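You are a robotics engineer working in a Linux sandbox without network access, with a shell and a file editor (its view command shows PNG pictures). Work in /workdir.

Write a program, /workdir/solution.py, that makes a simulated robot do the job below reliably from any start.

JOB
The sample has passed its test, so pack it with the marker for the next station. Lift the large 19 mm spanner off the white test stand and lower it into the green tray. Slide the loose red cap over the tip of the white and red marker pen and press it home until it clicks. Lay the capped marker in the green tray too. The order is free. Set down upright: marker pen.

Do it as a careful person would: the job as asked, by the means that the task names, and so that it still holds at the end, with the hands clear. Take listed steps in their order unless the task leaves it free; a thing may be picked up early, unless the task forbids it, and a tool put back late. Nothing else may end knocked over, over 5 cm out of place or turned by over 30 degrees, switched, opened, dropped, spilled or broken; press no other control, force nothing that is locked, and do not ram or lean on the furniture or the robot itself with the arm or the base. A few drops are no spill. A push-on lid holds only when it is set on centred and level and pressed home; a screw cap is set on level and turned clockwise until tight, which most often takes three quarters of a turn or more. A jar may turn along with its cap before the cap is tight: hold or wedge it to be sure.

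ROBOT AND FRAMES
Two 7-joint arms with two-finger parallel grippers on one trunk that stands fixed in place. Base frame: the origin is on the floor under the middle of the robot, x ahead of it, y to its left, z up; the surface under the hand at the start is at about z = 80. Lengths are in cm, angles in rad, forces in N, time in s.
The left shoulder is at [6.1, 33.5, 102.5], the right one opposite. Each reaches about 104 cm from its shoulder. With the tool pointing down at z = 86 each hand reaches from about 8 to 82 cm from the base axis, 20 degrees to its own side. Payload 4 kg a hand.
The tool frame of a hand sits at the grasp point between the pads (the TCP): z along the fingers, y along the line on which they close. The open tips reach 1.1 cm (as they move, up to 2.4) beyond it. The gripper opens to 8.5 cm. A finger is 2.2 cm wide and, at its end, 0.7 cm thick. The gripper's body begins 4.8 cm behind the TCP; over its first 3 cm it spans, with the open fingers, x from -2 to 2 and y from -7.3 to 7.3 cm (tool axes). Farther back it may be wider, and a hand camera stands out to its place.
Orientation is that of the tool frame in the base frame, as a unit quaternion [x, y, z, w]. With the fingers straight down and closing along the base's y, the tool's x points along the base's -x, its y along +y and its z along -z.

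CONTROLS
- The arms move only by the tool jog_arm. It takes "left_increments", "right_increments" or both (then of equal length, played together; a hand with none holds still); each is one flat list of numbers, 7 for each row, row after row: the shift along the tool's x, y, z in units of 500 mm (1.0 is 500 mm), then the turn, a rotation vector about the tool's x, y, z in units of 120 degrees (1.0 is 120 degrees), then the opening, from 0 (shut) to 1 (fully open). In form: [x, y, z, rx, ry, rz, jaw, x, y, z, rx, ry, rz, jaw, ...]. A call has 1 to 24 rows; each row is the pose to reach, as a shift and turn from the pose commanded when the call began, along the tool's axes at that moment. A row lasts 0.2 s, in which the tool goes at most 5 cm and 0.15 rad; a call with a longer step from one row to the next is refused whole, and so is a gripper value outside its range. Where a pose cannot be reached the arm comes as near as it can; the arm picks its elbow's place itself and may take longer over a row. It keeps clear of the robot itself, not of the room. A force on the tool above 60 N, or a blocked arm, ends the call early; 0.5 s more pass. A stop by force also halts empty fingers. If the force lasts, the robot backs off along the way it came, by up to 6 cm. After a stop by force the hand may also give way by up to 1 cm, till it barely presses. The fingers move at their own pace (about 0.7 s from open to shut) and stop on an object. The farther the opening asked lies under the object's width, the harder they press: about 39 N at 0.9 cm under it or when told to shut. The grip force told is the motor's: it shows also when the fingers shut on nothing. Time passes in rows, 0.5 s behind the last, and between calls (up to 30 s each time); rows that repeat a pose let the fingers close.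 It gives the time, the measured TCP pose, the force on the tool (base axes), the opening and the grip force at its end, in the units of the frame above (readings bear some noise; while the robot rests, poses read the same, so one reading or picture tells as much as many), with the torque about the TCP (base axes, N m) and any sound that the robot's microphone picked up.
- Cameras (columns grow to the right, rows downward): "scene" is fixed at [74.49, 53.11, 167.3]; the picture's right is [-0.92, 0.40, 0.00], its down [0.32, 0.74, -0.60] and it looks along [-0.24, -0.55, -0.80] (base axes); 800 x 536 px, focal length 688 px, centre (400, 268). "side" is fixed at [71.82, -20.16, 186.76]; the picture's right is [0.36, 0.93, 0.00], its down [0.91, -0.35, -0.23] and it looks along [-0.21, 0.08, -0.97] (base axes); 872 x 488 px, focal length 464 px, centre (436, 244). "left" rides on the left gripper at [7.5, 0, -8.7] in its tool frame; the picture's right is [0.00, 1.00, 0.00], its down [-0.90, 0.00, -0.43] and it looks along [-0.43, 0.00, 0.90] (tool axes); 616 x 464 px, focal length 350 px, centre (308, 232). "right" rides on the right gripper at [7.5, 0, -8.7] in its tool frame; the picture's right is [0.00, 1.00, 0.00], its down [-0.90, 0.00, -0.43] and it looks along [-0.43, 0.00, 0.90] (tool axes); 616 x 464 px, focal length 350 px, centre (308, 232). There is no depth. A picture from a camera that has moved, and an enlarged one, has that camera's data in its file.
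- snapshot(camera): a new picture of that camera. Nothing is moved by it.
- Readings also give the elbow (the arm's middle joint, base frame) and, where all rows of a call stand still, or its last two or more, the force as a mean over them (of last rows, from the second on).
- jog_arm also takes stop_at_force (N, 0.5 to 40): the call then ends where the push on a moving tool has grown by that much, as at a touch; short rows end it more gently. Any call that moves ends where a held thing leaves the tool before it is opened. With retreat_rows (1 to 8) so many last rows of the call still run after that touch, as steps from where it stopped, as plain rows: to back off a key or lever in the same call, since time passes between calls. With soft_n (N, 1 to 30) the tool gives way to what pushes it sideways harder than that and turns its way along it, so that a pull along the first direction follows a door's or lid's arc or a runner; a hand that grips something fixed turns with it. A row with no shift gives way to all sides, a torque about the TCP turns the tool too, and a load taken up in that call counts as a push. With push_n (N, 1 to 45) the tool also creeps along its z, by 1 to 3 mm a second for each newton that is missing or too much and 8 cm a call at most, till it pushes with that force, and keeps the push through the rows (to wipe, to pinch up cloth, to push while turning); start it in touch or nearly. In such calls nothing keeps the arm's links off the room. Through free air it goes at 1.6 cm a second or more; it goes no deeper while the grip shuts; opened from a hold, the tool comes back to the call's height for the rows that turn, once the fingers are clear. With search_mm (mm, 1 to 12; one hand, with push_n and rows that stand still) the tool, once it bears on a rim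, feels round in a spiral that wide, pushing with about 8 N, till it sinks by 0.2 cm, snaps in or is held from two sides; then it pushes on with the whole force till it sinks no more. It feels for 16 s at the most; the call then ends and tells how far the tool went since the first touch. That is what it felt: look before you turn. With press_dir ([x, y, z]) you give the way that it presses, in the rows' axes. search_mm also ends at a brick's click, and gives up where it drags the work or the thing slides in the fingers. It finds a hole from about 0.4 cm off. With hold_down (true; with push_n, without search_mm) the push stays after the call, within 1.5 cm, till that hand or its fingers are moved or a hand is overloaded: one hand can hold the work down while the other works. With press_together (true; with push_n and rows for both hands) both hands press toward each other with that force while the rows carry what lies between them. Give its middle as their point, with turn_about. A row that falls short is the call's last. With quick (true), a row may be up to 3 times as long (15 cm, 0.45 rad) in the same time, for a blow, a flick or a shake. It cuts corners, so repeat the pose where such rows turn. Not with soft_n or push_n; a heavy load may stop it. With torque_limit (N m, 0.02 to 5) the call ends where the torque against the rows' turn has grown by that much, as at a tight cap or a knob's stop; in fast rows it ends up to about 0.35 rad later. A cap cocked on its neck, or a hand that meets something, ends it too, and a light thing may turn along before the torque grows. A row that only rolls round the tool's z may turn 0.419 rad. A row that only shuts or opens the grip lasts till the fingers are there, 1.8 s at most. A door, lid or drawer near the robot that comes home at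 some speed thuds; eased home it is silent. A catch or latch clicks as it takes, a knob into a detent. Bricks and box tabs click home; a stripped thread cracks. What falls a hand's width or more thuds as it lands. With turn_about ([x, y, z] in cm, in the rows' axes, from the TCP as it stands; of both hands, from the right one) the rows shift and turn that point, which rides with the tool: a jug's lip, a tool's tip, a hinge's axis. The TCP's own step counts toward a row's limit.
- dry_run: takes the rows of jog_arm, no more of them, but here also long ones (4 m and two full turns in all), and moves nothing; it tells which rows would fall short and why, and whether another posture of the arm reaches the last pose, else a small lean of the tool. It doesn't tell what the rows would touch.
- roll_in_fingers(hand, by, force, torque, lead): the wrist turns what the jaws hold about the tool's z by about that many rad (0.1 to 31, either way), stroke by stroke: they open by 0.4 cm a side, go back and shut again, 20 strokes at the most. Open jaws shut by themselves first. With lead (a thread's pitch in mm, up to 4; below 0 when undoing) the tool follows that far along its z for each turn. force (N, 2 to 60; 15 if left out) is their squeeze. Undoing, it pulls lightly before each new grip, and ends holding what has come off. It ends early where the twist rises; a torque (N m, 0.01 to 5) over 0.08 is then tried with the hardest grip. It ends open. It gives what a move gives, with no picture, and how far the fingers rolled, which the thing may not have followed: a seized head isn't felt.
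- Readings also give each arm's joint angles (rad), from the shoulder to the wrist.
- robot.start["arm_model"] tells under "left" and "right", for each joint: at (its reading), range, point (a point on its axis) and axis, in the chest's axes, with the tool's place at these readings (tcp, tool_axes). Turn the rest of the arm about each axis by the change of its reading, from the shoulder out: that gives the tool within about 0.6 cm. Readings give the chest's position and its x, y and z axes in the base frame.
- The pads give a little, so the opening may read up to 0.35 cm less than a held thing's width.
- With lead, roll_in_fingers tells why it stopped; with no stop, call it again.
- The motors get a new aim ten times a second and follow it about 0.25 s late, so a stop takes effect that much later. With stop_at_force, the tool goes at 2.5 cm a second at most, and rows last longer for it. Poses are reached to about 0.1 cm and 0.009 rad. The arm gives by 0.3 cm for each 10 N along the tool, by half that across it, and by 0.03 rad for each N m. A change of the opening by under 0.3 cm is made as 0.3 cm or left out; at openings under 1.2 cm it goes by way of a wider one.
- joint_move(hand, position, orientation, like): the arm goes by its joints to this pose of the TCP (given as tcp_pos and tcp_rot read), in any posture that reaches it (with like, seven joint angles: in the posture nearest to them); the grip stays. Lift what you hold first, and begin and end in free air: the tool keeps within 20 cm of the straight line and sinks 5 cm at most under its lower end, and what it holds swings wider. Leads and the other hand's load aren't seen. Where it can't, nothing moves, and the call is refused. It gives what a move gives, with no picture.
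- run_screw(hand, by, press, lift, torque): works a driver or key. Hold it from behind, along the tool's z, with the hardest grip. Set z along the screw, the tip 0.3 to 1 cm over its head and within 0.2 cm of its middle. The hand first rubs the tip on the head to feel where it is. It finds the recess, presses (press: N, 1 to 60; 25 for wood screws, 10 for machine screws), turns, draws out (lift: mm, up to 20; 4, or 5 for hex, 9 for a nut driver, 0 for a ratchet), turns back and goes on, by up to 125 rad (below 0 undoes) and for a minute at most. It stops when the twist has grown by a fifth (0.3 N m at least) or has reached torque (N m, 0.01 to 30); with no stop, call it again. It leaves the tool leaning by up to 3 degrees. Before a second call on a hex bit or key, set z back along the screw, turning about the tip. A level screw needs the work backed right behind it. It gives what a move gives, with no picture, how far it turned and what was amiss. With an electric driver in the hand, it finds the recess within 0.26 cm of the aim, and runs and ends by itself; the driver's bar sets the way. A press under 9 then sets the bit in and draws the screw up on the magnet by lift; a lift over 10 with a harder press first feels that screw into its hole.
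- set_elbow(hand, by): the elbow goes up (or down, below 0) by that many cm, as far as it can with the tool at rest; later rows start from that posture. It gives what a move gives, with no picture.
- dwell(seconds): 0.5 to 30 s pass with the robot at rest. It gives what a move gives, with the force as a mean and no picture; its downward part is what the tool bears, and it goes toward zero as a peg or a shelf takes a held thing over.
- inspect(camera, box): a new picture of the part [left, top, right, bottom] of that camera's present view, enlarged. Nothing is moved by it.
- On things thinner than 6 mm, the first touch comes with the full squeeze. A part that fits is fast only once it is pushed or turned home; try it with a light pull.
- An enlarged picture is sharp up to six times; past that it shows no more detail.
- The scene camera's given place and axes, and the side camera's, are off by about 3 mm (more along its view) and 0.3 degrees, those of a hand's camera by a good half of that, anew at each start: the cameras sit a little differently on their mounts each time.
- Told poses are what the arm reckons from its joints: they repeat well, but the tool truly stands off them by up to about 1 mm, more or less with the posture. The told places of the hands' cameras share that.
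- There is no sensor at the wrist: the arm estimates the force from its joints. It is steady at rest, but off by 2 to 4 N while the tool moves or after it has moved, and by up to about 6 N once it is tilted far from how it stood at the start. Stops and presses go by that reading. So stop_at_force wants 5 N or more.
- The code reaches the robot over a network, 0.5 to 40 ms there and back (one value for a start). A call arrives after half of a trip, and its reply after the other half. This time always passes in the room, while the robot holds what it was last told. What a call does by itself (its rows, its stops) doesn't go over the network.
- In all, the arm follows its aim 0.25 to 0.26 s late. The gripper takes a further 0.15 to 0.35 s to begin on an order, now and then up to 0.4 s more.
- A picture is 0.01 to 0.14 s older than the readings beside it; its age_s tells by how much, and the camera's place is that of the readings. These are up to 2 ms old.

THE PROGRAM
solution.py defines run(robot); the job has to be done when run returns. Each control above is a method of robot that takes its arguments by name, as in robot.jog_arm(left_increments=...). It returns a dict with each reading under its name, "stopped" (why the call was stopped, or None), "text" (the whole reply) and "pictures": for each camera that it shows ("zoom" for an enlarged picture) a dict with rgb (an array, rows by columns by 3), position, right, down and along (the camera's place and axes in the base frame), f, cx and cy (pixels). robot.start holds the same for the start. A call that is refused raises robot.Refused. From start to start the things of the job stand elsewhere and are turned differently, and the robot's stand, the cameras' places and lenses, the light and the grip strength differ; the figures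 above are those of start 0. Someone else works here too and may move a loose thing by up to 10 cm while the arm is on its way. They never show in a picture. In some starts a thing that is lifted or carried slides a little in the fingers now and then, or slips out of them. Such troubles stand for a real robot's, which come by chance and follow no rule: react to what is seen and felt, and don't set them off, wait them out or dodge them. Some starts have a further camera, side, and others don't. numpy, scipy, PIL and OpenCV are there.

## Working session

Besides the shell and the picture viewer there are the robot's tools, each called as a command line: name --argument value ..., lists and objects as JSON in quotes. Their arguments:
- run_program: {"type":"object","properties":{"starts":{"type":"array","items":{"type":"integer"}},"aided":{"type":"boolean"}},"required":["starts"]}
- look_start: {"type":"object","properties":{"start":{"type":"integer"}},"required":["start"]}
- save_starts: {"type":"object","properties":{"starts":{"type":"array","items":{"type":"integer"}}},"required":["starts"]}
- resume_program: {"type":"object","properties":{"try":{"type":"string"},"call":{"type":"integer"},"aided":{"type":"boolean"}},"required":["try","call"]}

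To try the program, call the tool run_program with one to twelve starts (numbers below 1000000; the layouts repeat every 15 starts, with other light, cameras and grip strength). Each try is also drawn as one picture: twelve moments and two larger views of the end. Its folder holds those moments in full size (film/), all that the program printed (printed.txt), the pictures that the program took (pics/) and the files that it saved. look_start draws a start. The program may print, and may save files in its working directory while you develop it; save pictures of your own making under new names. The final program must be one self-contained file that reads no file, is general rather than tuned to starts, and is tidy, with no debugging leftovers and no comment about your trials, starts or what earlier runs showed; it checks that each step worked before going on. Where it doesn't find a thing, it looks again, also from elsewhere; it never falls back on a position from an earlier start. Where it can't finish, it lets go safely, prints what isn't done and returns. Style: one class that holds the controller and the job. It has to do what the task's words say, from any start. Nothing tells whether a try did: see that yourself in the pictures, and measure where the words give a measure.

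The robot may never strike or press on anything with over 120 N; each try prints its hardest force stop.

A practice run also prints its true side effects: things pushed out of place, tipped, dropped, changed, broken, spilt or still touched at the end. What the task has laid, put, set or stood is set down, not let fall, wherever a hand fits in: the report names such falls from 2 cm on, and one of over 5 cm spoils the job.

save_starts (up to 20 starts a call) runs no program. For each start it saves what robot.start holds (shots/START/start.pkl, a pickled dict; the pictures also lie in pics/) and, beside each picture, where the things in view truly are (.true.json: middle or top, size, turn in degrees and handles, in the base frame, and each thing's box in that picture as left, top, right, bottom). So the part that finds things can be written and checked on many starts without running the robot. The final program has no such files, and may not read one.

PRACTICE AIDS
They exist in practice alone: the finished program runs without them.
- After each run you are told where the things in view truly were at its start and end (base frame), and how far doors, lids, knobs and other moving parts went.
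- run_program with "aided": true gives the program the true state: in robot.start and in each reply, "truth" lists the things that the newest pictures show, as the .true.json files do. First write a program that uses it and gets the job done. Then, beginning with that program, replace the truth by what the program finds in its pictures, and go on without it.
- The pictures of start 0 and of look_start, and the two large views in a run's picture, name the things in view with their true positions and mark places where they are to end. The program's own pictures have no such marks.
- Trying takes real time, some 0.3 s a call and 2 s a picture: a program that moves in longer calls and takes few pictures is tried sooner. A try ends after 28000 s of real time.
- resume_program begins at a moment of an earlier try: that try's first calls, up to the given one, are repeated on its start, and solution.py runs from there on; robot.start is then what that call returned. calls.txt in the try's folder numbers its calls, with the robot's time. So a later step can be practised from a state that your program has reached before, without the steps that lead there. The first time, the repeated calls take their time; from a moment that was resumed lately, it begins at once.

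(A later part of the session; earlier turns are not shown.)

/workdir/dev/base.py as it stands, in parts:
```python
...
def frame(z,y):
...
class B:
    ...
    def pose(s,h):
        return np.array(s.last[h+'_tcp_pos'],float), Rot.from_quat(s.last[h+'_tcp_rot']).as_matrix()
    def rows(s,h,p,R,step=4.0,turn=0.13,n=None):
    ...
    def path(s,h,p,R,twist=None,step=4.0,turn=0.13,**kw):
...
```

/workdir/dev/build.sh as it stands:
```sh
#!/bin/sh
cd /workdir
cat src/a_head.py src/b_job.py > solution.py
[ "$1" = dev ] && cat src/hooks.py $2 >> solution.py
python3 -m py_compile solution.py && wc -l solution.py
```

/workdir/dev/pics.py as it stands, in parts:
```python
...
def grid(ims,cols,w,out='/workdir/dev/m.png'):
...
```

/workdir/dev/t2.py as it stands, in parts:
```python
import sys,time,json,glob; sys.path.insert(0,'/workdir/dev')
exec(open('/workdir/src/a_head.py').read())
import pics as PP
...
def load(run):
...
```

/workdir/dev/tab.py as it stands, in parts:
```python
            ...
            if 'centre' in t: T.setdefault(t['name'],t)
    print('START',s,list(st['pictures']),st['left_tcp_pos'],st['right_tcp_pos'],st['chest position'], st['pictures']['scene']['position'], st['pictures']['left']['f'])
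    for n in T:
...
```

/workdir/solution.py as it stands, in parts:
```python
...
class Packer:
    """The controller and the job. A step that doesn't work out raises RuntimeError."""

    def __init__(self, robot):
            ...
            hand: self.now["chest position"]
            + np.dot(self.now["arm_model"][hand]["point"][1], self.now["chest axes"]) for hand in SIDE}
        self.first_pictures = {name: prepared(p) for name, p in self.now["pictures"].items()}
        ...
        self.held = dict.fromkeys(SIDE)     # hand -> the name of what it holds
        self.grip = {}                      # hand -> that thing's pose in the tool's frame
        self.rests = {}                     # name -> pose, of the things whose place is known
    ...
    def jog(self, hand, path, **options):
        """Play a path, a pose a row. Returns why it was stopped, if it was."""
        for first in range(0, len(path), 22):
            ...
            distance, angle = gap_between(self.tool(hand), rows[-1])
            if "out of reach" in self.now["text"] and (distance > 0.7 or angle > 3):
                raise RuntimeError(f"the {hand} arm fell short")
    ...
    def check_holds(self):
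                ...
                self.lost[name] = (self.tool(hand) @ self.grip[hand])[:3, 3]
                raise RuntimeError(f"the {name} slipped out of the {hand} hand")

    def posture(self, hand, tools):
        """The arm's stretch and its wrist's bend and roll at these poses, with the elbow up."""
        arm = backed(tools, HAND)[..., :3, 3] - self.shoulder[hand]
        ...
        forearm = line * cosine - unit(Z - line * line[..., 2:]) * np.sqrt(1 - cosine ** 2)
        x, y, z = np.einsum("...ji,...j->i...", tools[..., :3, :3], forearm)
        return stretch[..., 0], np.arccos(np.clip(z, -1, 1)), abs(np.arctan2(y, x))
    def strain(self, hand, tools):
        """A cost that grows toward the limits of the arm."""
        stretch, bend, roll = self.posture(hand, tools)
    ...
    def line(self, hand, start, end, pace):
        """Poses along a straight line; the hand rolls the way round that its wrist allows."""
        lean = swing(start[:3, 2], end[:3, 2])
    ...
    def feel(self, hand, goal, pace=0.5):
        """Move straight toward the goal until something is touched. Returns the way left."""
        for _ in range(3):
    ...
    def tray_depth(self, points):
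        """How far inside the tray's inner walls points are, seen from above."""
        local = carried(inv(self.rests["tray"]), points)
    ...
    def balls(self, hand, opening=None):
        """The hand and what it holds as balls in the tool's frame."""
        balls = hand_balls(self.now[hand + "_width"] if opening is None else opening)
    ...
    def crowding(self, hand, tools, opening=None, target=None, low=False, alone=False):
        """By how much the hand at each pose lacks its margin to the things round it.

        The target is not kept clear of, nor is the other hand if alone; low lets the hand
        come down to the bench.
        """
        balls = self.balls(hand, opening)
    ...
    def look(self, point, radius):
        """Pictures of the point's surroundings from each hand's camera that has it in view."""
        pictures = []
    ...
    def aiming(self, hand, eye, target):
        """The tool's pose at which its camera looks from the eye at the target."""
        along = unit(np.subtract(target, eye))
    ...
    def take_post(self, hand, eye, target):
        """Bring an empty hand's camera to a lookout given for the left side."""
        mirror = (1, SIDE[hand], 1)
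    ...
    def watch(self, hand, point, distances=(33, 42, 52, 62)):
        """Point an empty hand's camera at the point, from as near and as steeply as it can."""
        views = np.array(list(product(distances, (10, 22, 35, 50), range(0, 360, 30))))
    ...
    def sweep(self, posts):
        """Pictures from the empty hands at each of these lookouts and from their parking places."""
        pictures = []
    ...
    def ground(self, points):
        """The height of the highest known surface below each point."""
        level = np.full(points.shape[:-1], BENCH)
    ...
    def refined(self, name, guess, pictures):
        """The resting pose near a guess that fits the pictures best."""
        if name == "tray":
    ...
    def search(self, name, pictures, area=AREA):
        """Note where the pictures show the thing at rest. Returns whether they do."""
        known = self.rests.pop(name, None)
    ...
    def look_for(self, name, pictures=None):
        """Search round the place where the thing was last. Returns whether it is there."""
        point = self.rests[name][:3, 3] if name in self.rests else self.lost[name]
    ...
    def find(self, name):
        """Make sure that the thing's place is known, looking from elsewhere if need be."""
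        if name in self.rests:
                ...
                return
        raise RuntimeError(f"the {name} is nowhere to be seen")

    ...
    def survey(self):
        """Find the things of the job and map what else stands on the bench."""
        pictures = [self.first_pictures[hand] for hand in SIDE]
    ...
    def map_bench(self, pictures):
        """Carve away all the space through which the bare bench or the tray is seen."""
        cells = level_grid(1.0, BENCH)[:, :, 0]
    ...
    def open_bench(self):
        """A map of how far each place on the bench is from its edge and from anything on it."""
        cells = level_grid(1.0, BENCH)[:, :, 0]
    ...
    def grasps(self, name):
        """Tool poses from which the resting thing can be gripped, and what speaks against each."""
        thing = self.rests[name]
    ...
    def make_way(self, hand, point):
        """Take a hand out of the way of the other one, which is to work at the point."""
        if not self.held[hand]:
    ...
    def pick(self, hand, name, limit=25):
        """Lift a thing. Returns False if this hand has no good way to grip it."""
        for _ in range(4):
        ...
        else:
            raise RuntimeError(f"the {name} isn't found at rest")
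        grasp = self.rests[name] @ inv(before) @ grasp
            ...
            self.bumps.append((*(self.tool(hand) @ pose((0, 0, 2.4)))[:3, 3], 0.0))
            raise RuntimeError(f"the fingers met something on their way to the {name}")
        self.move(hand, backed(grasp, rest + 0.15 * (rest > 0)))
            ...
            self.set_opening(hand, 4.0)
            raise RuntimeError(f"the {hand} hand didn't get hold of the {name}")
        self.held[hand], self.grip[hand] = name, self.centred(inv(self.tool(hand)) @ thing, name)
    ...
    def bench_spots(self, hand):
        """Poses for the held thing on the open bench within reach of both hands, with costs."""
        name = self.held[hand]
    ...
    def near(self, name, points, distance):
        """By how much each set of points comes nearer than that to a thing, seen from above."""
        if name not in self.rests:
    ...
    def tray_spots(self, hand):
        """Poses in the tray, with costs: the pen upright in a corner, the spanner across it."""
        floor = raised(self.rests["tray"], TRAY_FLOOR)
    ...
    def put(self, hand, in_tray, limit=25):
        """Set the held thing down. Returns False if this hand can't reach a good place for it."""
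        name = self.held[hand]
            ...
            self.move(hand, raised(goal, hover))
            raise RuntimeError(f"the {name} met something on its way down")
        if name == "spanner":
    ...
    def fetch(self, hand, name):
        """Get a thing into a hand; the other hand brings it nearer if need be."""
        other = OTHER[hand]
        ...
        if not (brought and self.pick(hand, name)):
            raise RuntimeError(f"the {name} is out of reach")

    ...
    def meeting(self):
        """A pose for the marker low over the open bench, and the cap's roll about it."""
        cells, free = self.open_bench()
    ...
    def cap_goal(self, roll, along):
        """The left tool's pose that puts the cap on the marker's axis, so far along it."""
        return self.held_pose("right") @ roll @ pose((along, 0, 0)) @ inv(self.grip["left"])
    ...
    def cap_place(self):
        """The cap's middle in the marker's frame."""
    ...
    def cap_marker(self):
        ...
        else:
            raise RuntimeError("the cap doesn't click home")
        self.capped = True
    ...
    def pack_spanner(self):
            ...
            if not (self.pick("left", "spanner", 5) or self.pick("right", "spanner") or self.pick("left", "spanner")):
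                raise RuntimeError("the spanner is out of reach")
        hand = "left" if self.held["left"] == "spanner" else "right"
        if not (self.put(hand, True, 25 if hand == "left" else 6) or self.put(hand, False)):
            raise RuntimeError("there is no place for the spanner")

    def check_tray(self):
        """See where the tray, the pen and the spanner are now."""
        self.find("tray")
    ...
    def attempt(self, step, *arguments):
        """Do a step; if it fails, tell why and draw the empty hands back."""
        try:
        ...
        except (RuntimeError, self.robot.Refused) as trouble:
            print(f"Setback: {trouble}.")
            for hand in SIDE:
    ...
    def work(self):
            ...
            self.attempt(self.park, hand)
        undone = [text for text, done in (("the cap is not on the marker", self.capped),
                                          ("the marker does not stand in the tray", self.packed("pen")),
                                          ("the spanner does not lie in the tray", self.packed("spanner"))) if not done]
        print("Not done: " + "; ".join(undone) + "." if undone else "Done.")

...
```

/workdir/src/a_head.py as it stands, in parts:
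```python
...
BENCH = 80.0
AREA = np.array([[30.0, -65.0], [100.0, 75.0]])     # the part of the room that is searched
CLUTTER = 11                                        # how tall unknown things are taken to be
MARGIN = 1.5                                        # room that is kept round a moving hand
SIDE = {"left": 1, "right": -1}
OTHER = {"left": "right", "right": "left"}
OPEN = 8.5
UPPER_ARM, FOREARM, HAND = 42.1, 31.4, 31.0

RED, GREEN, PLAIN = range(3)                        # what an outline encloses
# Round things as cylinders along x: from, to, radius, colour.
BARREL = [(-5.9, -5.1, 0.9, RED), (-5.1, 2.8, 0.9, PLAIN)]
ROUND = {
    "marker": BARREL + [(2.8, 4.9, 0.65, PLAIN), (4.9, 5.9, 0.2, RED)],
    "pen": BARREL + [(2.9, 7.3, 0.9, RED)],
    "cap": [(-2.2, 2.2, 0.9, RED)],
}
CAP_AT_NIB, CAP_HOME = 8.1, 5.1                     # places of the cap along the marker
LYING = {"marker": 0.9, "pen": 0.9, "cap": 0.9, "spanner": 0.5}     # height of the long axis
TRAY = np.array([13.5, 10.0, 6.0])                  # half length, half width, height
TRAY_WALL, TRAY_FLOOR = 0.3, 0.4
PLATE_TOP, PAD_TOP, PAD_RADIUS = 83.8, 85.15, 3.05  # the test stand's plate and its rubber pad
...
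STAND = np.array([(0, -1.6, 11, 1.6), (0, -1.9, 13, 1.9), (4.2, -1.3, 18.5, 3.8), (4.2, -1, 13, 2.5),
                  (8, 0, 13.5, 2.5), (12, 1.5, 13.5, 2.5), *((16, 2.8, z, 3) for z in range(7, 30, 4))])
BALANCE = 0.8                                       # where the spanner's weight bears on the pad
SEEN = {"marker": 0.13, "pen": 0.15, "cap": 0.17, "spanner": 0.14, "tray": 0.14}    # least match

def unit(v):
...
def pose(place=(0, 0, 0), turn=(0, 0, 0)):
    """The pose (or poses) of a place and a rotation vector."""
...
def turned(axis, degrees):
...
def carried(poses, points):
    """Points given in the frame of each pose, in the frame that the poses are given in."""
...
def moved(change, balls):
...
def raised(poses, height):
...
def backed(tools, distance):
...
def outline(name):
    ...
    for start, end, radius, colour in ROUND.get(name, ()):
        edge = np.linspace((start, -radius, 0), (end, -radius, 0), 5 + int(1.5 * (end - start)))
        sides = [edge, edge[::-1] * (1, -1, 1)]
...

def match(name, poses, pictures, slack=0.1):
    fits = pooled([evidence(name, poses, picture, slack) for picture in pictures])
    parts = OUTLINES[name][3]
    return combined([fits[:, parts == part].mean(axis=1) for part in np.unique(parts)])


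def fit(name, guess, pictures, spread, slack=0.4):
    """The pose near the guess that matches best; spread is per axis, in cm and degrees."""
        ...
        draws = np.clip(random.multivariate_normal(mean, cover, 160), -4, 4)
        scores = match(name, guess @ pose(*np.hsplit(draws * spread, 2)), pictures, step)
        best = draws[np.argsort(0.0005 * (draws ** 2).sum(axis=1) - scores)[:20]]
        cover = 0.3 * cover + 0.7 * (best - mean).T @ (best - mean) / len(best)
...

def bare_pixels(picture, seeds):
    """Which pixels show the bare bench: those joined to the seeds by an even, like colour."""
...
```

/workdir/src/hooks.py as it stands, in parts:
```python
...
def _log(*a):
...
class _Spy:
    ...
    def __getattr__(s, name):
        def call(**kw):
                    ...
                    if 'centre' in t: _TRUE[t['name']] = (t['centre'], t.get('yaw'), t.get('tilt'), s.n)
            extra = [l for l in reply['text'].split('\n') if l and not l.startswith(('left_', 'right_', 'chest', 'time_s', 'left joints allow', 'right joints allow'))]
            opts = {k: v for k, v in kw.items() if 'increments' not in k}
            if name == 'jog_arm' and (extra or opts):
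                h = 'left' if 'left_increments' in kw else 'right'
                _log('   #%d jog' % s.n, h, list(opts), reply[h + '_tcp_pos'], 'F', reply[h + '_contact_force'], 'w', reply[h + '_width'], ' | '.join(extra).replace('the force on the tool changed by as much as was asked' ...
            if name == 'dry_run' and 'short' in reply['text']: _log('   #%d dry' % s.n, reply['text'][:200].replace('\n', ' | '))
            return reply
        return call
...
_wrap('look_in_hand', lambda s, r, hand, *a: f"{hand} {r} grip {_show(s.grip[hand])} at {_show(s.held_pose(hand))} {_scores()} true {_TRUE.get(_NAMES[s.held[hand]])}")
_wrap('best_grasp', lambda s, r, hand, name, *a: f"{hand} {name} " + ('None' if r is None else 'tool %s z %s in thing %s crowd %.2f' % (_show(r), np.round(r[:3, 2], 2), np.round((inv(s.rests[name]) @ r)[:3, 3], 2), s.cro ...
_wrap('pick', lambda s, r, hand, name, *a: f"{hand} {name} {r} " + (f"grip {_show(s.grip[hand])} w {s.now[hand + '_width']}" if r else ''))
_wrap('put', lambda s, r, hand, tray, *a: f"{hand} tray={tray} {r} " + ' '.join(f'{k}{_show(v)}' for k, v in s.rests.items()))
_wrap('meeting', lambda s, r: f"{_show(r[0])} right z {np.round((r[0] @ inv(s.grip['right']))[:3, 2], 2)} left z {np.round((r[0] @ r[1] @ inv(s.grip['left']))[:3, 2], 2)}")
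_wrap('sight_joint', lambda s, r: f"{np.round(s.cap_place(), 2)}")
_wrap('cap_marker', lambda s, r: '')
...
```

View /workdir/dev/m.png

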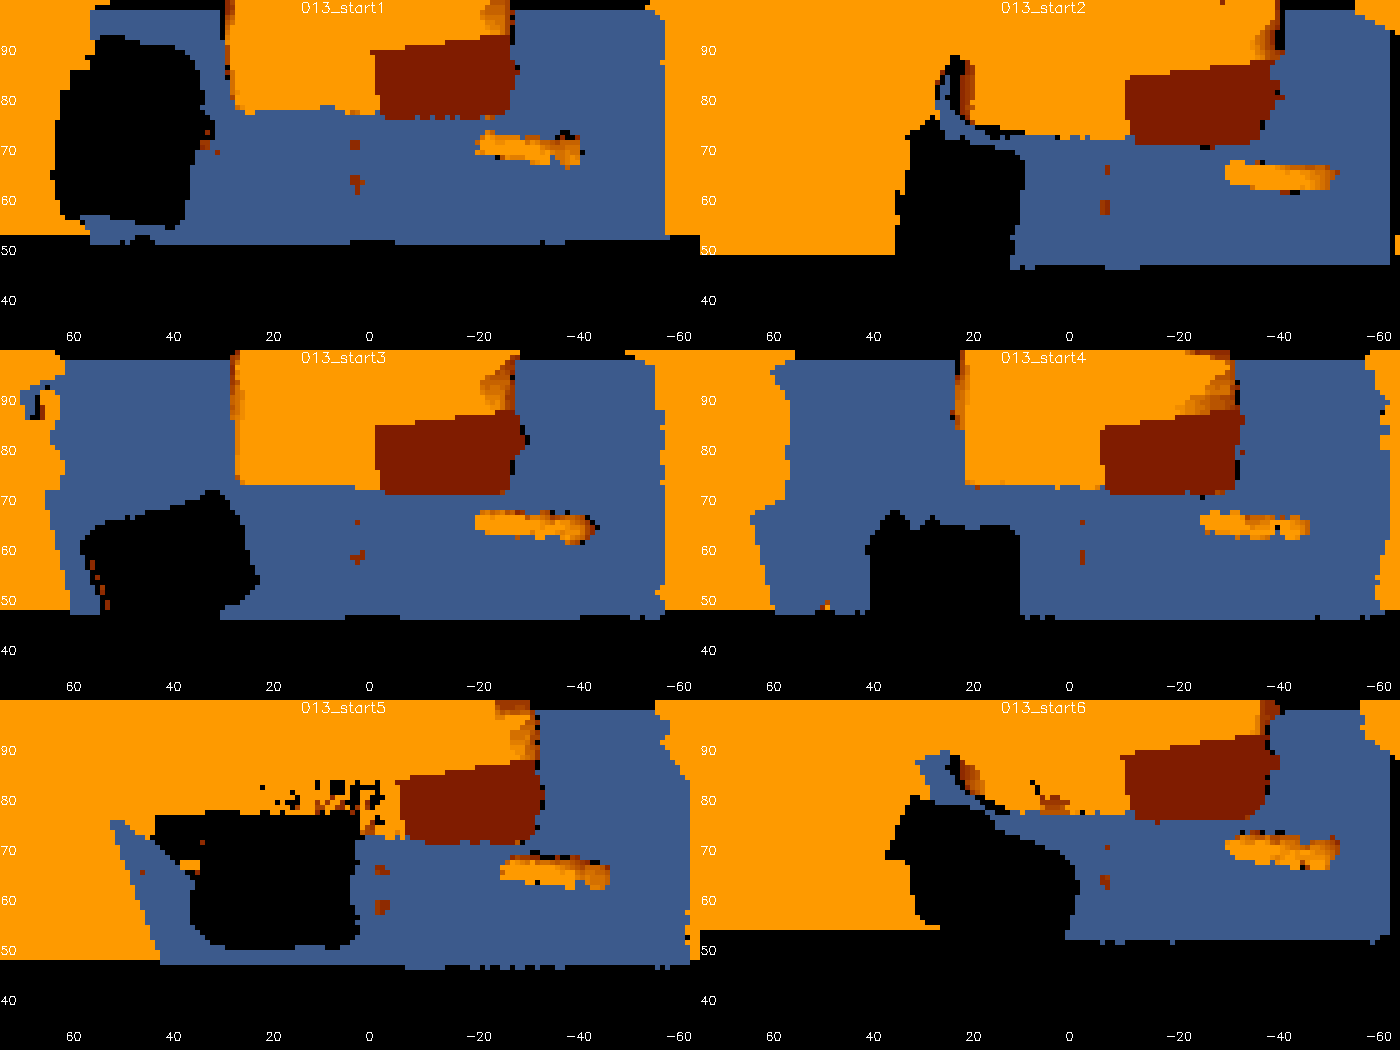

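```bash
cd /workdir/dev; ls ../runs/013_start2/pics | grep png | tr '\n' ' '; sed -n 7,32p ../runs/013_start2/log.txt | grep -E 'jog|pick' | cut -c1-150; python3 - <<'E'
from t2 import *
import glob
fs=sorted(glob.glob('/workdir/runs/013_start2/pics/*.png'))
fs=[f for f in fs if int(os.path.basename(f)[:3])>36][:8] if (os:=__import__('os')) else 0
print(fs)
PP.grid([PP.load(f)['rgb'] for f in fs],4,460)
E
```

```text
000_left.png 000_right.png 000_scene.png 000_side.png 004_left.png 006_left.png 010_right.png 012_right.png 013_scene.png 014_side.png 017_left.png 018_zoom.png 031_left.png 032_right.png 046_left.png 047_right.png 049_left.png 050_right.png 052_left.png 053_right.png 058_left.png 059_right.png 061_left.png 062_right.png 065_left.png 066_right.png 073_left.png 074_right.png 076_left.png 077_right.png 079_left.png 080_right.png 082_left.png 083_right.png 086_left.png 087_right.png 093_left.png 104_left.png 105_right.png 120_zoom.png 121_right.png 134_left.png 135_right.png 149_zoom.png 150_zoom.png    #18 jog left ['stop_at_force'] [56.16, -16.52, 84.16] F [-0.8, 0.2, 0.8] w 4.03 
#21 49s pick left cap True grip (0.37 0.00 2.00 h-180.0 e-69.7) w 2.04 cpu 0.7
   #29 jog right ['stop_at_force'] [62.07, -6.97, 82.67] F [-0.1, 0.7, 0.5] w 4.0 
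#32 66s pick right marker True grip (-0.49 0.00 1.67 h0.0 e10.3) w 1.76 cpu 1.0
   #45 jog left ['stop_at_force'] [57.51, -9.71, 91.86] F [-2.1, -1.1, -0.8] w 2.04 stopped in row 12 (left hand): touch
   #46 jog left ['stop_at_force'] [57.53, -9.89, 91.71] F [-2.2, -0.4, 0.8] w 2.04 stopped in row 4 (left hand): touch
   #56 jog left ['stop_at_force'] [57.41, -11.1, 91.14] F [-0.4, 1.1, 0.9] w 2.04 stopped in row 17 (left hand): touch
   #57 jog left ['stop_at_force'] [57.48, -11.68, 90.93] F [-1.0, 0.6, -0.7] w 2.04 stopped in row 5 (left hand): touch
   #58 jog left ['search_mm', 'push_n', 'press_dir'] [57.71, -14.1, 89.8] F [-0.7, 0.0, 1.0] w 2.04 the left tool went since the first touch: [0.19, -
['/workdir/runs/013_start2/pics/046_left.png', '/workdir/runs/013_start2/pics/047_right.png', '/workdir/runs/013_start2/pics/049_left.png', '/workdir/runs/013_start2/pics/050_right.png', '/workdir/runs/013_start2/pics/052_left.png', '/workdir/runs/013_start2/pics/053_right.png', '/workdir/runs/013_start2/pics/058_left.png', '/workdir/runs/013_start2/pics/059_right.png']
```

View /workdir/dev/m.png

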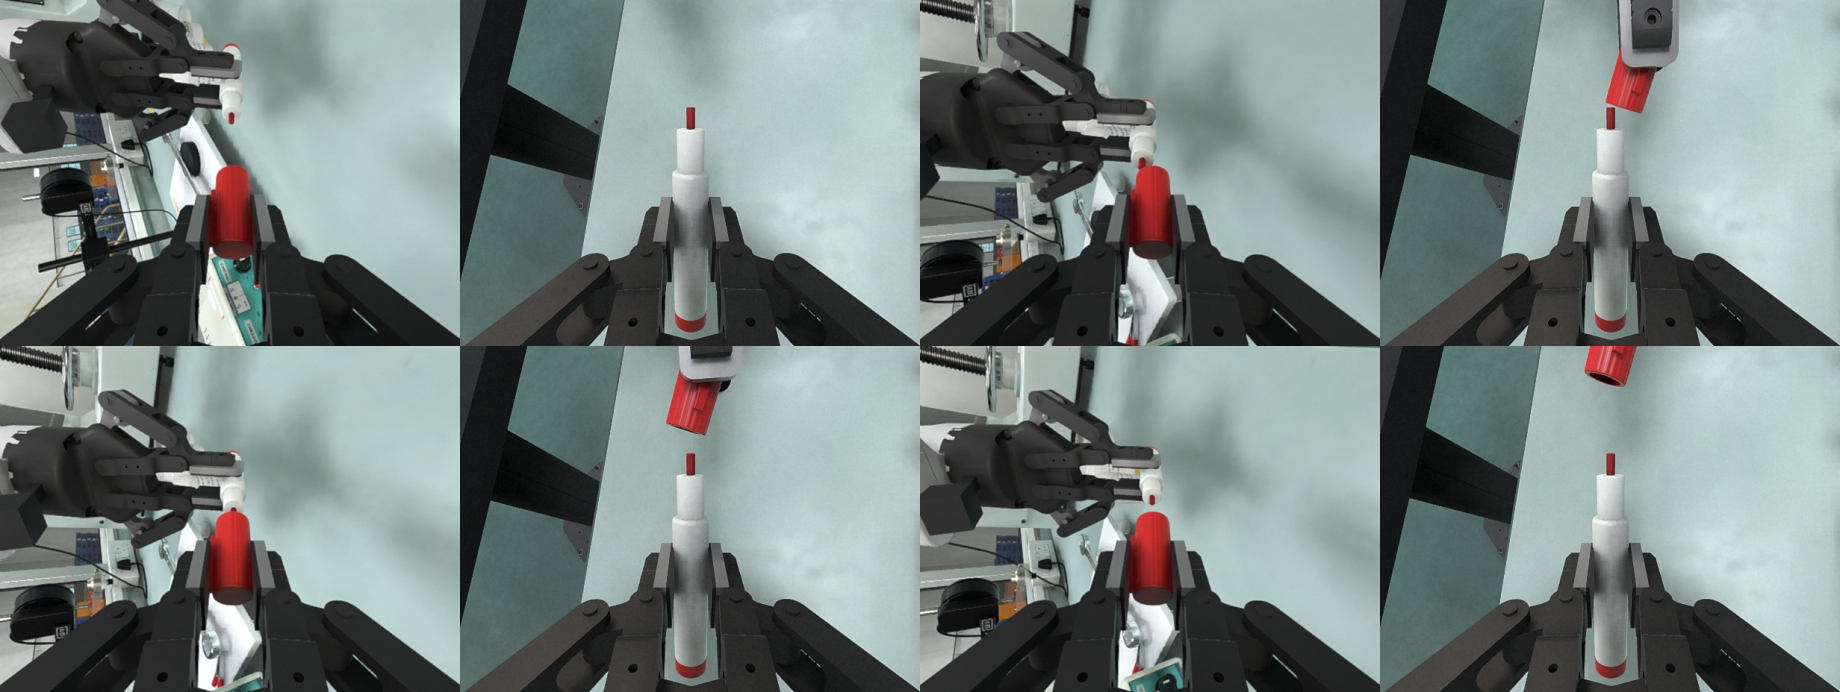

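```bash
cd /workdir/dev; python3 - <<'E'
from t2 import *
import glob,os
fs=sorted(glob.glob('/workdir/runs/013_start6/pics/*.png'))
ims=[]
T=pose((59.85,-25.35,80.9))@turned(Z,167.9)
for f in fs:
    n=int(os.path.basename(f)[:3])
    if 55<n<85:
        x=prepared(PP.load(f)); u=project(x,T[:3,3]); d=norm(x['position']-T[:3,3]); s=int(8*x['f']/d)
        if np.isfinite(u).all() and 0<u[0]<x['rgb'].shape[1] and 0<u[1]<x['rgb'].shape[0]:
            ims.append(cv2.resize(cv2.getRectSubPix(x['rgb'],(s,s),tuple(map(float,u))),(300,300),interpolation=cv2.INTER_CUBIC)); print(f,np.round(carried(inv(T),x['position'][None])[0],1))
PP.grid(ims,6,300)
E
```

```text
/workdir/runs/013_start6/pics/063_left.png [ -0.1 -32.5  28.1]
/workdir/runs/013_start6/pics/069_left.png [ 34.  -63.7  41.1]
/workdir/runs/013_start6/pics/075_left.png [ 4.8 -0.5 23.4]
/workdir/runs/013_start6/pics/076_right.png [-2.2 25.  19.2]
```

View /workdir/dev/m.png

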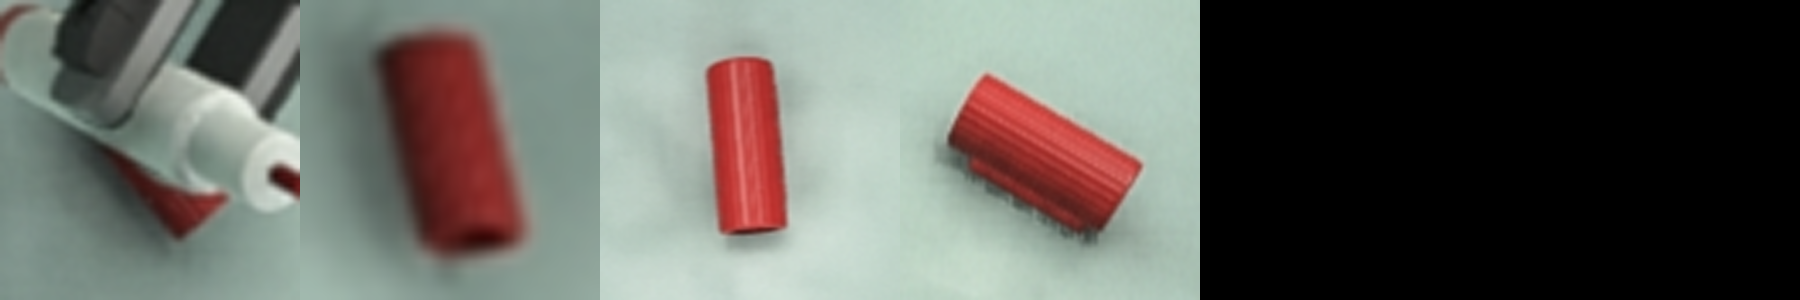

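```bash
cd /workdir; cp -r src src_v1; python3 - <<'E'
a=open('src/a_head.py').read()
def sub(s,old,new):
    assert s.count(old)==1,(s.count(old),old); return s.replace(old,new)
a=sub(a,"5 + int(1.5 * (end - start))","5 + int((end - start) * (2.5 if colour == RED else 1.5))") if False else a
a=sub(a,"5 + int(1.5 * (end - start))","5 + int(2 * (end - start))")
a=sub(a,'''def match(name, poses, pictures, slack=0.1):
    fits = pooled([evidence(name, poses, picture, slack) for picture in pictures])
    parts = OUTLINES[name][3]
    return combined([fits[:, parts == part].mean(axis=1) for part in np.unique(parts)])
''','''def match(name, poses, pictures, slack=0.1, up_to=np.inf):
    """How well the pictures show the thing, up to a place along its x, at each pose."""
    fits = pooled([evidence(name, poses, picture, slack) for picture in pictures])
    points, _, _, parts = OUTLINES[name]
    used = points[:, 0] < up_to
    return combined([fits[:, used & (parts == part)].mean(axis=1) for part in np.unique(parts[used])])
''')
a=sub(a,"def fit(name, guess, pictures, spread, slack=0.4):","def fit(name, guess, pictures, spread, slack=0.4, up_to=np.inf):")
a=sub(a,"pictures, step)\n","pictures, step, up_to)\n")
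a=sub(a,'SEEN = {"marker": 0.13, "pen": 0.15, "cap": 0.17, "spanner": 0.14, "tray": 0.14}','SEEN = {"marker": 0.14, "pen": 0.17, "cap": 0.27, "spanner": 0.15, "tray": 0.14}')
a=sub(a,'''LYING = {''','''CAP_FRONT = -0.6                                    # up to here the cap sticks out of the fingers
LYING = {''')
a=sub(a,'''def bare_pixels(''','''def hollowness(cap, picture):
    """How much darker the middle of the cap's end at -x is than its rim (0 for the closed end)."""
    radii = np.array([0.15, 0.3, 0.45, 0.8])[:, None, None]
    rings = radii * turned(X, np.arange(0, 360, 15))[:, :3, 2] + ROUND["cap"][0][0] * X
    red = sample(picture["rgb"][..., 0].astype(np.float32), project(picture, carried(cap, rings)))
    return 1 - np.percentile(red[:3], 25) / np.median(red[3])


def tray_pixels(picture, tray):
    """Which pixels show the tray."""
    corners = np.array(list(product((-1, 1), (-1, 1), (0, 1)))) * (TRAY + 0.5)
    pixels = project(picture, carried(tray, corners))
    hull = np.zeros(picture["rgb"].shape[:2], np.uint8)
    if np.isfinite(pixels).all():
        cv2.fillConvexPoly(hull, cv2.convexHull(pixels.astype(np.int32)), 1)
    return (hull > 0) & (picture["layers"][0][..., GREEN] > 0.5)


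def bare_pixels(''')
open('src/a_head.py','w').write(a)
E
cat > src/b_job.py <<'E'


class Packer:
    """The controller and the job. A step that doesn't work out raises RuntimeError."""

    def __init__(self, robot):
        self.robot = robot
        self.now = robot.start
        self.opening = {hand: min(self.now[hand + "_width"], OPEN) for hand in SIDE}
        self.shoulder = {
            hand: self.now["chest position"]
            + np.dot(self.now["arm_model"][hand]["point"][1], self.now["chest axes"]) for hand in SIDE}
        self.first_pictures = {name: prepared(p) for name, p in self.now["pictures"].items()}
        self.first_tools = {hand: self.tool(hand) for hand in SIDE}
        self.held = dict.fromkeys(SIDE)     # hand -> the name of what it holds
        self.grip = {}                      # hand -> that thing's pose in the tool's frame
        self.rests = {}                     # name -> pose, of the things whose place is known
        self.lost = {}                      # name -> where it was last, of the others
        self.set_down = set()               # what was set down by hand, rather than let fall
        self.failed = []                    # tool poses that didn't work out
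        self.capped = False
        self.clicked = False
        self.pad = None                     # the top of the test stand's pad
        self.bare = None                    # map of the bare bench
        self.front = None                   # x of its front edge
        self.field = None                   # distances to the things that stand on it

    # ---- Moving ----

    def tool(self, hand):
        turn = Rotation.from_quat(self.now[hand + "_tcp_rot"]).as_rotvec()
        return pose(self.now[hand + "_tcp_pos"], turn)

    def held_pose(self, hand):
        return self.tool(hand) @ self.grip[hand]

    def rows(self, hand, path):
        steps = inv(self.tool(hand)) @ np.array(path)
        turns = Rotation.from_matrix(steps[:, :3, :3]).as_rotvec() / np.radians(120)
        jaws = np.full((len(steps), 1), self.opening[hand] / OPEN)
        return {hand + "_increments": np.hstack([steps[:, :3, 3] / 50, turns, jaws]).ravel().tolist()}

    def jog(self, hand, path, **options):
        """Play a path, a pose a row. Returns why it was stopped, if it was."""
        for first in range(0, len(path), 22):
            rows = path[first:first + 22]
            self.now = self.robot.jog_arm(**self.rows(hand, rows), **options)
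            heard = "".join(self.now["text"].split("heard")[1:])
            self.clicked |= "snap" in heard or "click" in heard
            self.check_holds()
            if self.now["stopped"]:
                return self.now["stopped"]
            distance, angle = gap_between(self.tool(hand), rows[-1])
            if "out of reach" in self.now["text"] and (distance > 0.7 or angle > 3):
                return "out of reach"
        return None

    def check_holds(self):
        for hand, name in self.held.items():
            if name and self.now[hand + "_width"] < 0.8:
                self.held[hand] = None
                self.lost[name] = self.held_pose(hand)[:3, 3]
                raise RuntimeError(f"the {name} slipped out of the {hand} hand")

    def follow(self, hand, path):
        """Play a path; if it is stopped, come a little way back along it."""
        passed = np.vstack([[self.tool(hand)], path])
        trouble = self.jog(hand, path)
        if trouble:
            reached = np.argmin(np.add(*gap_between(self.tool(hand), passed)))
            self.jog(hand, self.line(hand, self.tool(hand), passed[max(reached - 3, 0)], 1.2))
            raise RuntimeError(f"the {hand} arm didn't get there ({trouble})")

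    def posture(self, hand, tools):
        """The arm's stretch and its wrist's bend and roll at these poses, with the elbow up."""
        arm = backed(tools, HAND)[..., :3, 3] - self.shoulder[hand]
        stretch, line = norm(arm, axis=-1, keepdims=True), unit(arm)
        cosine = np.clip((FOREARM ** 2 + stretch ** 2 - UPPER_ARM ** 2) / (2 * FOREARM * stretch), -1, 1)
        forearm = line * cosine - unit(Z - line * line[..., 2:]) * np.sqrt(1 - cosine ** 2)
        x, y, z = np.einsum("...ji,...j->i...", tools[..., :3, :3], forearm)
        return stretch[..., 0], np.arccos(np.clip(z, -1, 1)), abs(np.arctan2(y, x))

    def strain(self, hand, tools):
        """A cost that grows toward the limits of the arm."""
        stretch, bend, roll = self.posture(hand, tools)
        excess = [(stretch - 66) / 7, (40 - stretch) / 5, (bend - 1.75) / 0.3, (0.4 - bend) / 0.3,
                  (roll - 1.6) / 1.5]
        beyond = (stretch > 71.8) | (bend > 2.0) | (roll > 2.85)
        return (np.maximum(excess, 0) ** 2).sum(axis=0) + BARRED * beyond

    def line(self, hand, start, end, pace):
        """Poses along a straight line; the hand rolls the way round that its wrist allows."""
        lean = swing(start[:3, 2], end[:3, 2])
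        rest = inv(pose(turn=lean) @ start) @ end
        short = np.arctan2(rest[1, 0], rest[0, 0])
        paths = []
        for roll in (short, short - np.copysign(2 * np.pi, short)):
            turn = np.hypot(norm(lean), roll)
            count = max(norm(end[:3, 3] - start[:3, 3]) / pace, turn / min(pace / 20, 0.125))
            shares = np.linspace(0, 1, int(count) + 2)[1:, None]
            paths.append(pose(turn=shares * lean) @ start @ pose(turn=shares * roll * Z))
            paths[-1][:, :3, 3] = start[:3, 3] + shares * (end - start)[:3, 3]
            if abs(roll) < 0.3 or self.posture(hand, paths[-1])[2].max() < 2.85:
                return paths[-1]
        return paths[0]

    def move(self, hand, goal, pace=1.2):
        self.follow(hand, self.line(hand, self.tool(hand), goal, pace))

    def feel(self, hand, goal, pace=0.5):
        """Move straight toward the goal until something is touched. Returns the way left."""
        for _ in range(3):
            start = self.tool(hand)
            if not self.jog(hand, self.line(hand, start, goal, pace), stop_at_force=6):
                return 0.0
            rest = gap_between(self.tool(hand), goal)[0]
            if rest < 1 or gap_between(start, self.tool(hand))[0] < 0.6:
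                break
        return rest

    def set_opening(self, hand, opening):
        self.opening[hand] = opening
        self.jog(hand, [self.tool(hand)])

    # ---- Keeping clear ----

    def tray_depth(self, points):
        """How far inside the tray's inner walls points are, seen from above."""
        if "tray" not in self.rests:
            return np.full(points.shape[:-1], -99.0)
        local = carried(inv(self.rests["tray"]), points)
        return (TRAY[:2] - TRAY_WALL - abs(local[..., :2])).min(axis=-1)

    def room(self, points):
        """The distance from points to what stands fixed on the bench."""
        if self.field is None:
            return np.full(points.shape[:-1], 99.0)
        cells = np.moveaxis(points - (*AREA[0], BENCH + 0.5), -1, 0)
        room = ndimage.map_coordinates(self.field, cells, order=1, mode="nearest")
        return np.maximum(room, self.tray_depth(points) + 1)

    def loose_balls(self, without=None):
        return [moved(thing, thing_balls(name))
                for name, thing in self.rests.items() if name in LYING and name != without]

    def balls(self, hand, opening=None):
        """The hand and what it holds as balls in the tool's frame."""
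        balls = hand_balls(opening or max(self.opening[hand], self.now[hand + "_width"]))
        if self.held[hand]:
            balls = np.vstack([balls, moved(self.grip[hand], thing_balls(self.held[hand]))])
        return balls

    def crowding(self, hand, tools, opening=None, target=None, low=False, alone=False):
        """By how much the hand at each pose lacks its margin to the things round it.

        The target is not kept clear of, nor is the other arm if alone; low lets the hand
        come down to the bench.
        """
        balls = self.balls(hand, opening)
        points = carried(tools, balls[:, :3])
        height = points[..., 2] - BENCH
        wall = np.hypot(abs(self.tray_depth(points) + TRAY_WALL / 2) - TRAY_WALL / 2,
                        np.maximum(height - TRAY[2], 0))
        room = np.min([height + low * MARGIN, wall, self.room(points)], axis=0)
        others = self.loose_balls(target)
        if self.pad is not None:
            others.append(STAND + (*self.pad, 0))
        if not alone:
            mate = OTHER[hand]
            wrist = backed(self.tool(mate), HAND)[:3, 3]
            others.append(moved(self.tool(mate), self.balls(mate)) + (0, 0, 0, 1))
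            others.append(np.linspace((*wrist, 8), (*self.now[mate + "_elbow"], 8), 5))
        if others:
            others = np.vstack(others)
            gaps = cdist(points.reshape(-1, 3), others[:, :3]) - others[:, 3]
            room = np.minimum(room, gaps.min(axis=1).reshape(room.shape))
        return np.maximum(MARGIN - (room - balls[:, 3]).min(axis=-1), 0)

    def ways(self, hand, goal):
        """Paths up, over (straight or in a bow) and down to the goal."""
        start = self.tool(hand)
        pace = 2.0 if self.held[hand] else 3.2
        for height in min(start[2, 3], goal[2, 3]) + np.array([0, 2, 4, 6, 8, 11, 14, 18, 23]):
            first, last = (raised(end, max(height - end[2, 3], 0)) for end in (start, goal))
            up, over, down = (self.line(hand, a, b, pace)
                              for a, b in ((start, first), (first, last), (last, goal)))
            aside = np.outer(np.sin(np.linspace(0, np.pi, len(over) + 1)[1:]),
                             np.cross((last - first)[:3, 3], Z))
            for bow in (0, 0.15, -0.15, 0.3, -0.3):
                yield np.vstack([up, pose(bow * aside) @ over, down])
            if not self.held[hand] and height in (start[2, 3], start[2, 3] + 8):
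                home = self.home(hand)
                yield np.vstack([up, self.line(hand, first, home, pace), self.line(hand, home, goal, pace)])

    def home(self, hand):
        return pose((40, 28 * SIDE[hand], BENCH + 28)) @ turned(X, 180)

    def route(self, hand, goal, onward=(), careful=True):
        """The best path to the goal that the arm can follow; careful ones touch nothing."""
        ends = np.array([self.tool(hand), goal])
        at_ends = self.crowding(hand, ends)
        options = []
        for path in self.ways(hand, goal):
            places = path[:, :3, 3]
            crowding = self.crowding(hand, path)
            allowed = ((cdist(places, ends[:, :3, 3]) < 8) * at_ends).max(axis=1) + 0.2
            if careful and (crowding > np.maximum(allowed, MARGIN - 0.3)).any():
                continue
            cost = (3 * (crowding ** 2).sum() + 3 * (self.strain(hand, path) >= BARRED).sum()
                    + 0.03 * norm(np.diff(places, axis=0), axis=1).sum())
            if self.held[hand]:
                # Keep a load low and over the bench, with room for it to sag.
                load = (path @ self.grip[hand])[:, :3, 3]
                cost += 0.1 * load[:, 2].max() + 0.05 * np.maximum(self.front + 8 - load[:, 0], 0).sum()
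                if self.held[hand] == "spanner":
                    cost += 0.2 * (self.crowding(hand, raised(path, -4)) ** 2).sum()
            options.append((cost, path))
        options.sort(key=lambda option: option[0])
        for _, path in options[:2] + options[4:12:6]:
            picks = np.unique(np.linspace(0, len(path) - 1, 23).round().astype(int))
            if "short" not in self.robot.dry_run(**self.rows(hand, [*path[picks], *onward]))["text"]:
                return path
        return None

    def go(self, hand, goal):
        path = self.route(hand, goal)
        if path is None and not self.held[hand]:
            path = self.route(hand, goal, careful=False)
        if path is None:
            raise RuntimeError(f"the {hand} hand has no free way")
        self.follow(hand, path)

    def misgiving(self, tools):
        """A cost for being like poses that didn't work out."""
        gaps = [gap_between(failed, tools) for failed in self.failed]
        return sum(4 * np.exp(-(distance / 2) ** 2 - (angle / 15) ** 2) for distance, angle in gaps)

    def approach(self, hand, tools, standoffs, costs, limit=25, **clearance):
        """Go to the standoff of the best of these poses. Returns its index, or None if none is good."""
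        distance, angle = gap_between(self.tool(hand), standoffs)
        costs = (costs + self.strain(hand, tools) + self.strain(hand, standoffs) / 3
                 + self.misgiving(tools) + distance / 200 + angle / 400)
        best = np.argsort(costs)[:1500]
        for share, weight in ((0, 2), (0.3, 1), (0.6, 1), (1, 1)):
            passing = tools[best] + share * (standoffs[best] - tools[best])
            costs[best] += weight * self.crowding(hand, passing, low=True, **clearance) ** 2
        best = best[np.argsort(costs[best])]
        for index in best[[rank for rank in (0, 1, 4, 12, 30, 70) if rank < len(best)]]:
            path = self.route(hand, standoffs[index], [tools[index]]) if costs[index] < limit else None
            if path is not None:
                self.follow(hand, path)
                return index
        return None

    def make_way(self, hand, point):
        """Take a hand out of the way of the other one, which is to work at the point."""
        if not self.held[hand]:
            self.park(hand)
        elif SIDE[hand] * (self.tool(hand)[1, 3] - point[1]) < 17:
            ahead, aside, up = np.array(list(product((7, 11, 15), (19, 23, 28), (6, 9, 13, 19)))).T
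            tools = np.tile(self.tool(hand), (len(up), 1, 1))
            tools[:, :3, 3] = np.column_stack([self.front + ahead, point[1] + SIDE[hand] * aside, BENCH + up])
            self.approach(hand, tools, tools, up / 6 + abs(ahead - 12) / 8 + abs(aside - 23) / 8)

    # ---- Looking ----

    def camera(self, hand):
        """The present place and lens of a hand's camera."""
        first = self.first_pictures[hand]
        change = self.tool(hand) @ inv(self.first_tools[hand])
        return dict(first, position=carried(change, first["position"][None])[0],
                    axes=change[:3, :3] @ first["axes"])

    def snapshot(self, camera):
        return prepared(self.robot.snapshot(camera=camera)["pictures"][camera])

    def look(self, point, radius, hands=SIDE):
        """Pictures of the point's surroundings from each hand's camera that has it in view."""
        pictures = []
        for hand in hands:
            camera = self.camera(hand)
            size = np.array(camera["rgb"].shape[1::-1])
            pixel = project(camera, point)
            if not ((pixel > 0) & (pixel < size)).all():
                continue
            half = radius * camera["f"] / norm(point - camera["position"])
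            if half > size[1] / 2.5:
                pictures.append(self.snapshot(hand))
            else:
                box = np.clip([pixel - half, pixel + half], 0, size).astype(int).ravel().tolist()
                pictures.append(prepared(self.robot.inspect(camera=hand, box=box)["pictures"]["zoom"]))
        return pictures

    def aiming(self, hand, eye, target):
        """The tool's pose at which its camera looks from the eye at the target."""
        along = unit(np.subtract(target, eye))
        right = unit(np.cross(along, Z + unit((eye - self.shoulder[hand]) * (1, 1, 0))))
        first = self.first_pictures[hand]
        wanted, known = pose(eye), pose(first["position"])
        wanted[:3, :3] = np.column_stack([right, np.cross(along, right), along])
        known[:3, :3] = first["axes"]
        return wanted @ inv(known) @ self.first_tools[hand]

    def take_post(self, hand, eye, target):
        """Bring an empty hand's camera to a lookout given for the left side."""
        mirror = (1, SIDE[hand], 1)
        goal = self.aiming(hand, np.multiply(eye, mirror), np.multiply((*target, BENCH), mirror))
        if gap_between(self.tool(hand), goal)[0] > 1:
            self.opening[hand] = OPEN
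            self.go(hand, goal)

    def park(self, hand):
        if not self.held[hand]:
            self.take_post(hand, (40, 44, BENCH + 42), (60, 28))

    def watch(self, hand, point, distances=(33, 42, 52, 62), leans=(10, 22, 35, 50), sides=range(0, 360, 30)):
        """Point an empty hand's camera at the point, from as near and as steeply as it can."""
        distance, lean, side = np.array(list(product(distances, leans, sides))).T
        eyes = point + distance[:, None] * (turned(Z, side) @ turned(Y, lean))[:, :3, 2]
        tools = np.array([self.aiming(hand, eye, point) for eye in eyes])
        crossed = np.maximum(24 - SIDE[hand] * (eyes[:, 1] - self.tool(OTHER[hand])[1, 3]), 0)
        self.opening[hand] = OPEN
        return self.approach(hand, tools, tools, distance / 20 + lean / 40 + crossed / 3) is not None

    def sweep(self, posts):
        """Pictures from the empty hands at each of these lookouts and from their parking places."""
        pictures = []
        for hand in SIDE:
            if not self.held[hand]:
                for eye, target in posts:
                    self.take_post(hand, eye, target)
                    pictures.append(self.snapshot(hand))
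                self.park(hand)
                pictures.append(self.snapshot(hand))
        return pictures

    def ground(self, points):
        """The height of the highest known surface below each point."""
        level = BENCH + TRAY_FLOOR * (self.tray_depth(points) > 0)
        off = 0 if self.pad is None else norm((points - self.pad)[..., :2], axis=-1)
        for radius, top in ((12, PLATE_TOP), (PAD_RADIUS + 1.3, PAD_TOP)):
            level[(off < radius) & (points[..., 2] > top - 0.3)] = top
        return level

    def refined(self, name, guess, pictures):
        """The resting pose near a guess that fits the pictures best."""
        if name == "tray":
            return fit(name, guess, pictures, (2.5, 2.5, 0, 0, 0, 8), 2.0)
        if stands(guess):
            height = self.ground(guess[None, :3, 3] * (1, 1, 0))[0] - ROUND[name][0][0]
            return fit(name, raised(guess, height - guess[2, 3]), pictures, (0, 0.4, 0.4, 0, 0, 0))
        free = fit(name, guess, pictures, (0.4, 0.4, 0.5, 0, 2, 8 if name == "cap" else 3))
        height = self.ground(free[None, :3, 3])[0] + LYING[name]
        level = pose((*free[:2, 3], height), np.arctan2(free[1, 0], free[0, 0]) * Z)
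        level = fit(name, level, pictures, (0.4, 0.3, 0, 0, 0, 2), 0.3)
        scores = match(name, np.array([level, free]), pictures)
        above = moved(free, thing_balls(name))[:, 2] - height
        propped = name != "cap" and above.max() > 0.9 and above.min() > -0.6
        return free if propped and scores[1] > 1.25 * scores[0] else level

    def search(self, name, pictures, area=AREA):
        """Note where the pictures show the thing at rest. Returns whether they do."""
        known = self.rests.pop(name, None)
        if known is not None:
            self.lost[name] = known[:3, 3]
        if not pictures:
            return False
        poses = np.array(guesses(name, pictures, area)).reshape(-1, 4, 4)
        if name in ROUND and self.field is not None:
            places = poses[:, :3, 3] * (1, 1, 0) + (BENCH + 1) * Z
            on_bench = (places[:, 0] > self.front - 2) & (self.room(places) > 0)
            poses = poses[on_bench | (self.tray_depth(places) > 0)]
        starts = [] if known is None else [known]
        slack = 2.0 if name == "tray" else 0.35
        scores = np.concatenate([[]] + [match(name, poses[i:i + 2000], pictures, slack)
                                        for i in range(0, len(poses), 2000)])
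        for guess in poses[np.argsort(-scores)[:60]]:
            apart = [gap_between(guess, start) for start in starts]
            if len(starts) < 4 and all(distance > 1.5 or angle > 20 for distance, angle in apart):
                starts.append(guess)
        fits = np.array([self.refined(name, start, pictures) for start in starts]).reshape(-1, 4, 4)
        scores = [match(name, found[None], pictures, 0.5 if name == "tray" else 0.15)[0] for found in fits]
        if max(scores, default=0) < SEEN[name]:
            return False
        self.rests[name] = fits[np.argmax(np.greater(scores, 0.93 * max(scores)))]
        return True

    def look_for(self, name, pictures=None):
        """Search round the place where the thing was last. Returns whether it is there."""
        point = self.rests[name][:3, 3] if name in self.rests else self.lost[name]
        area = point[:2] + np.array([[-25], [25]])
        return self.search(name, pictures or self.look(point, 20), area)

    def find(self, name):
        """Make sure that the thing's place is known, looking from elsewhere if need be."""
        if name in self.rests:
            return
        if name in self.lost:
            point = self.lost[name] = np.append(self.lost[name][:2], BENCH + 2)
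            for hand in sorted(SIDE, key=lambda hand: -SIDE[hand] * point[1]):
                if not self.held[hand]:
                    if name != "tray":
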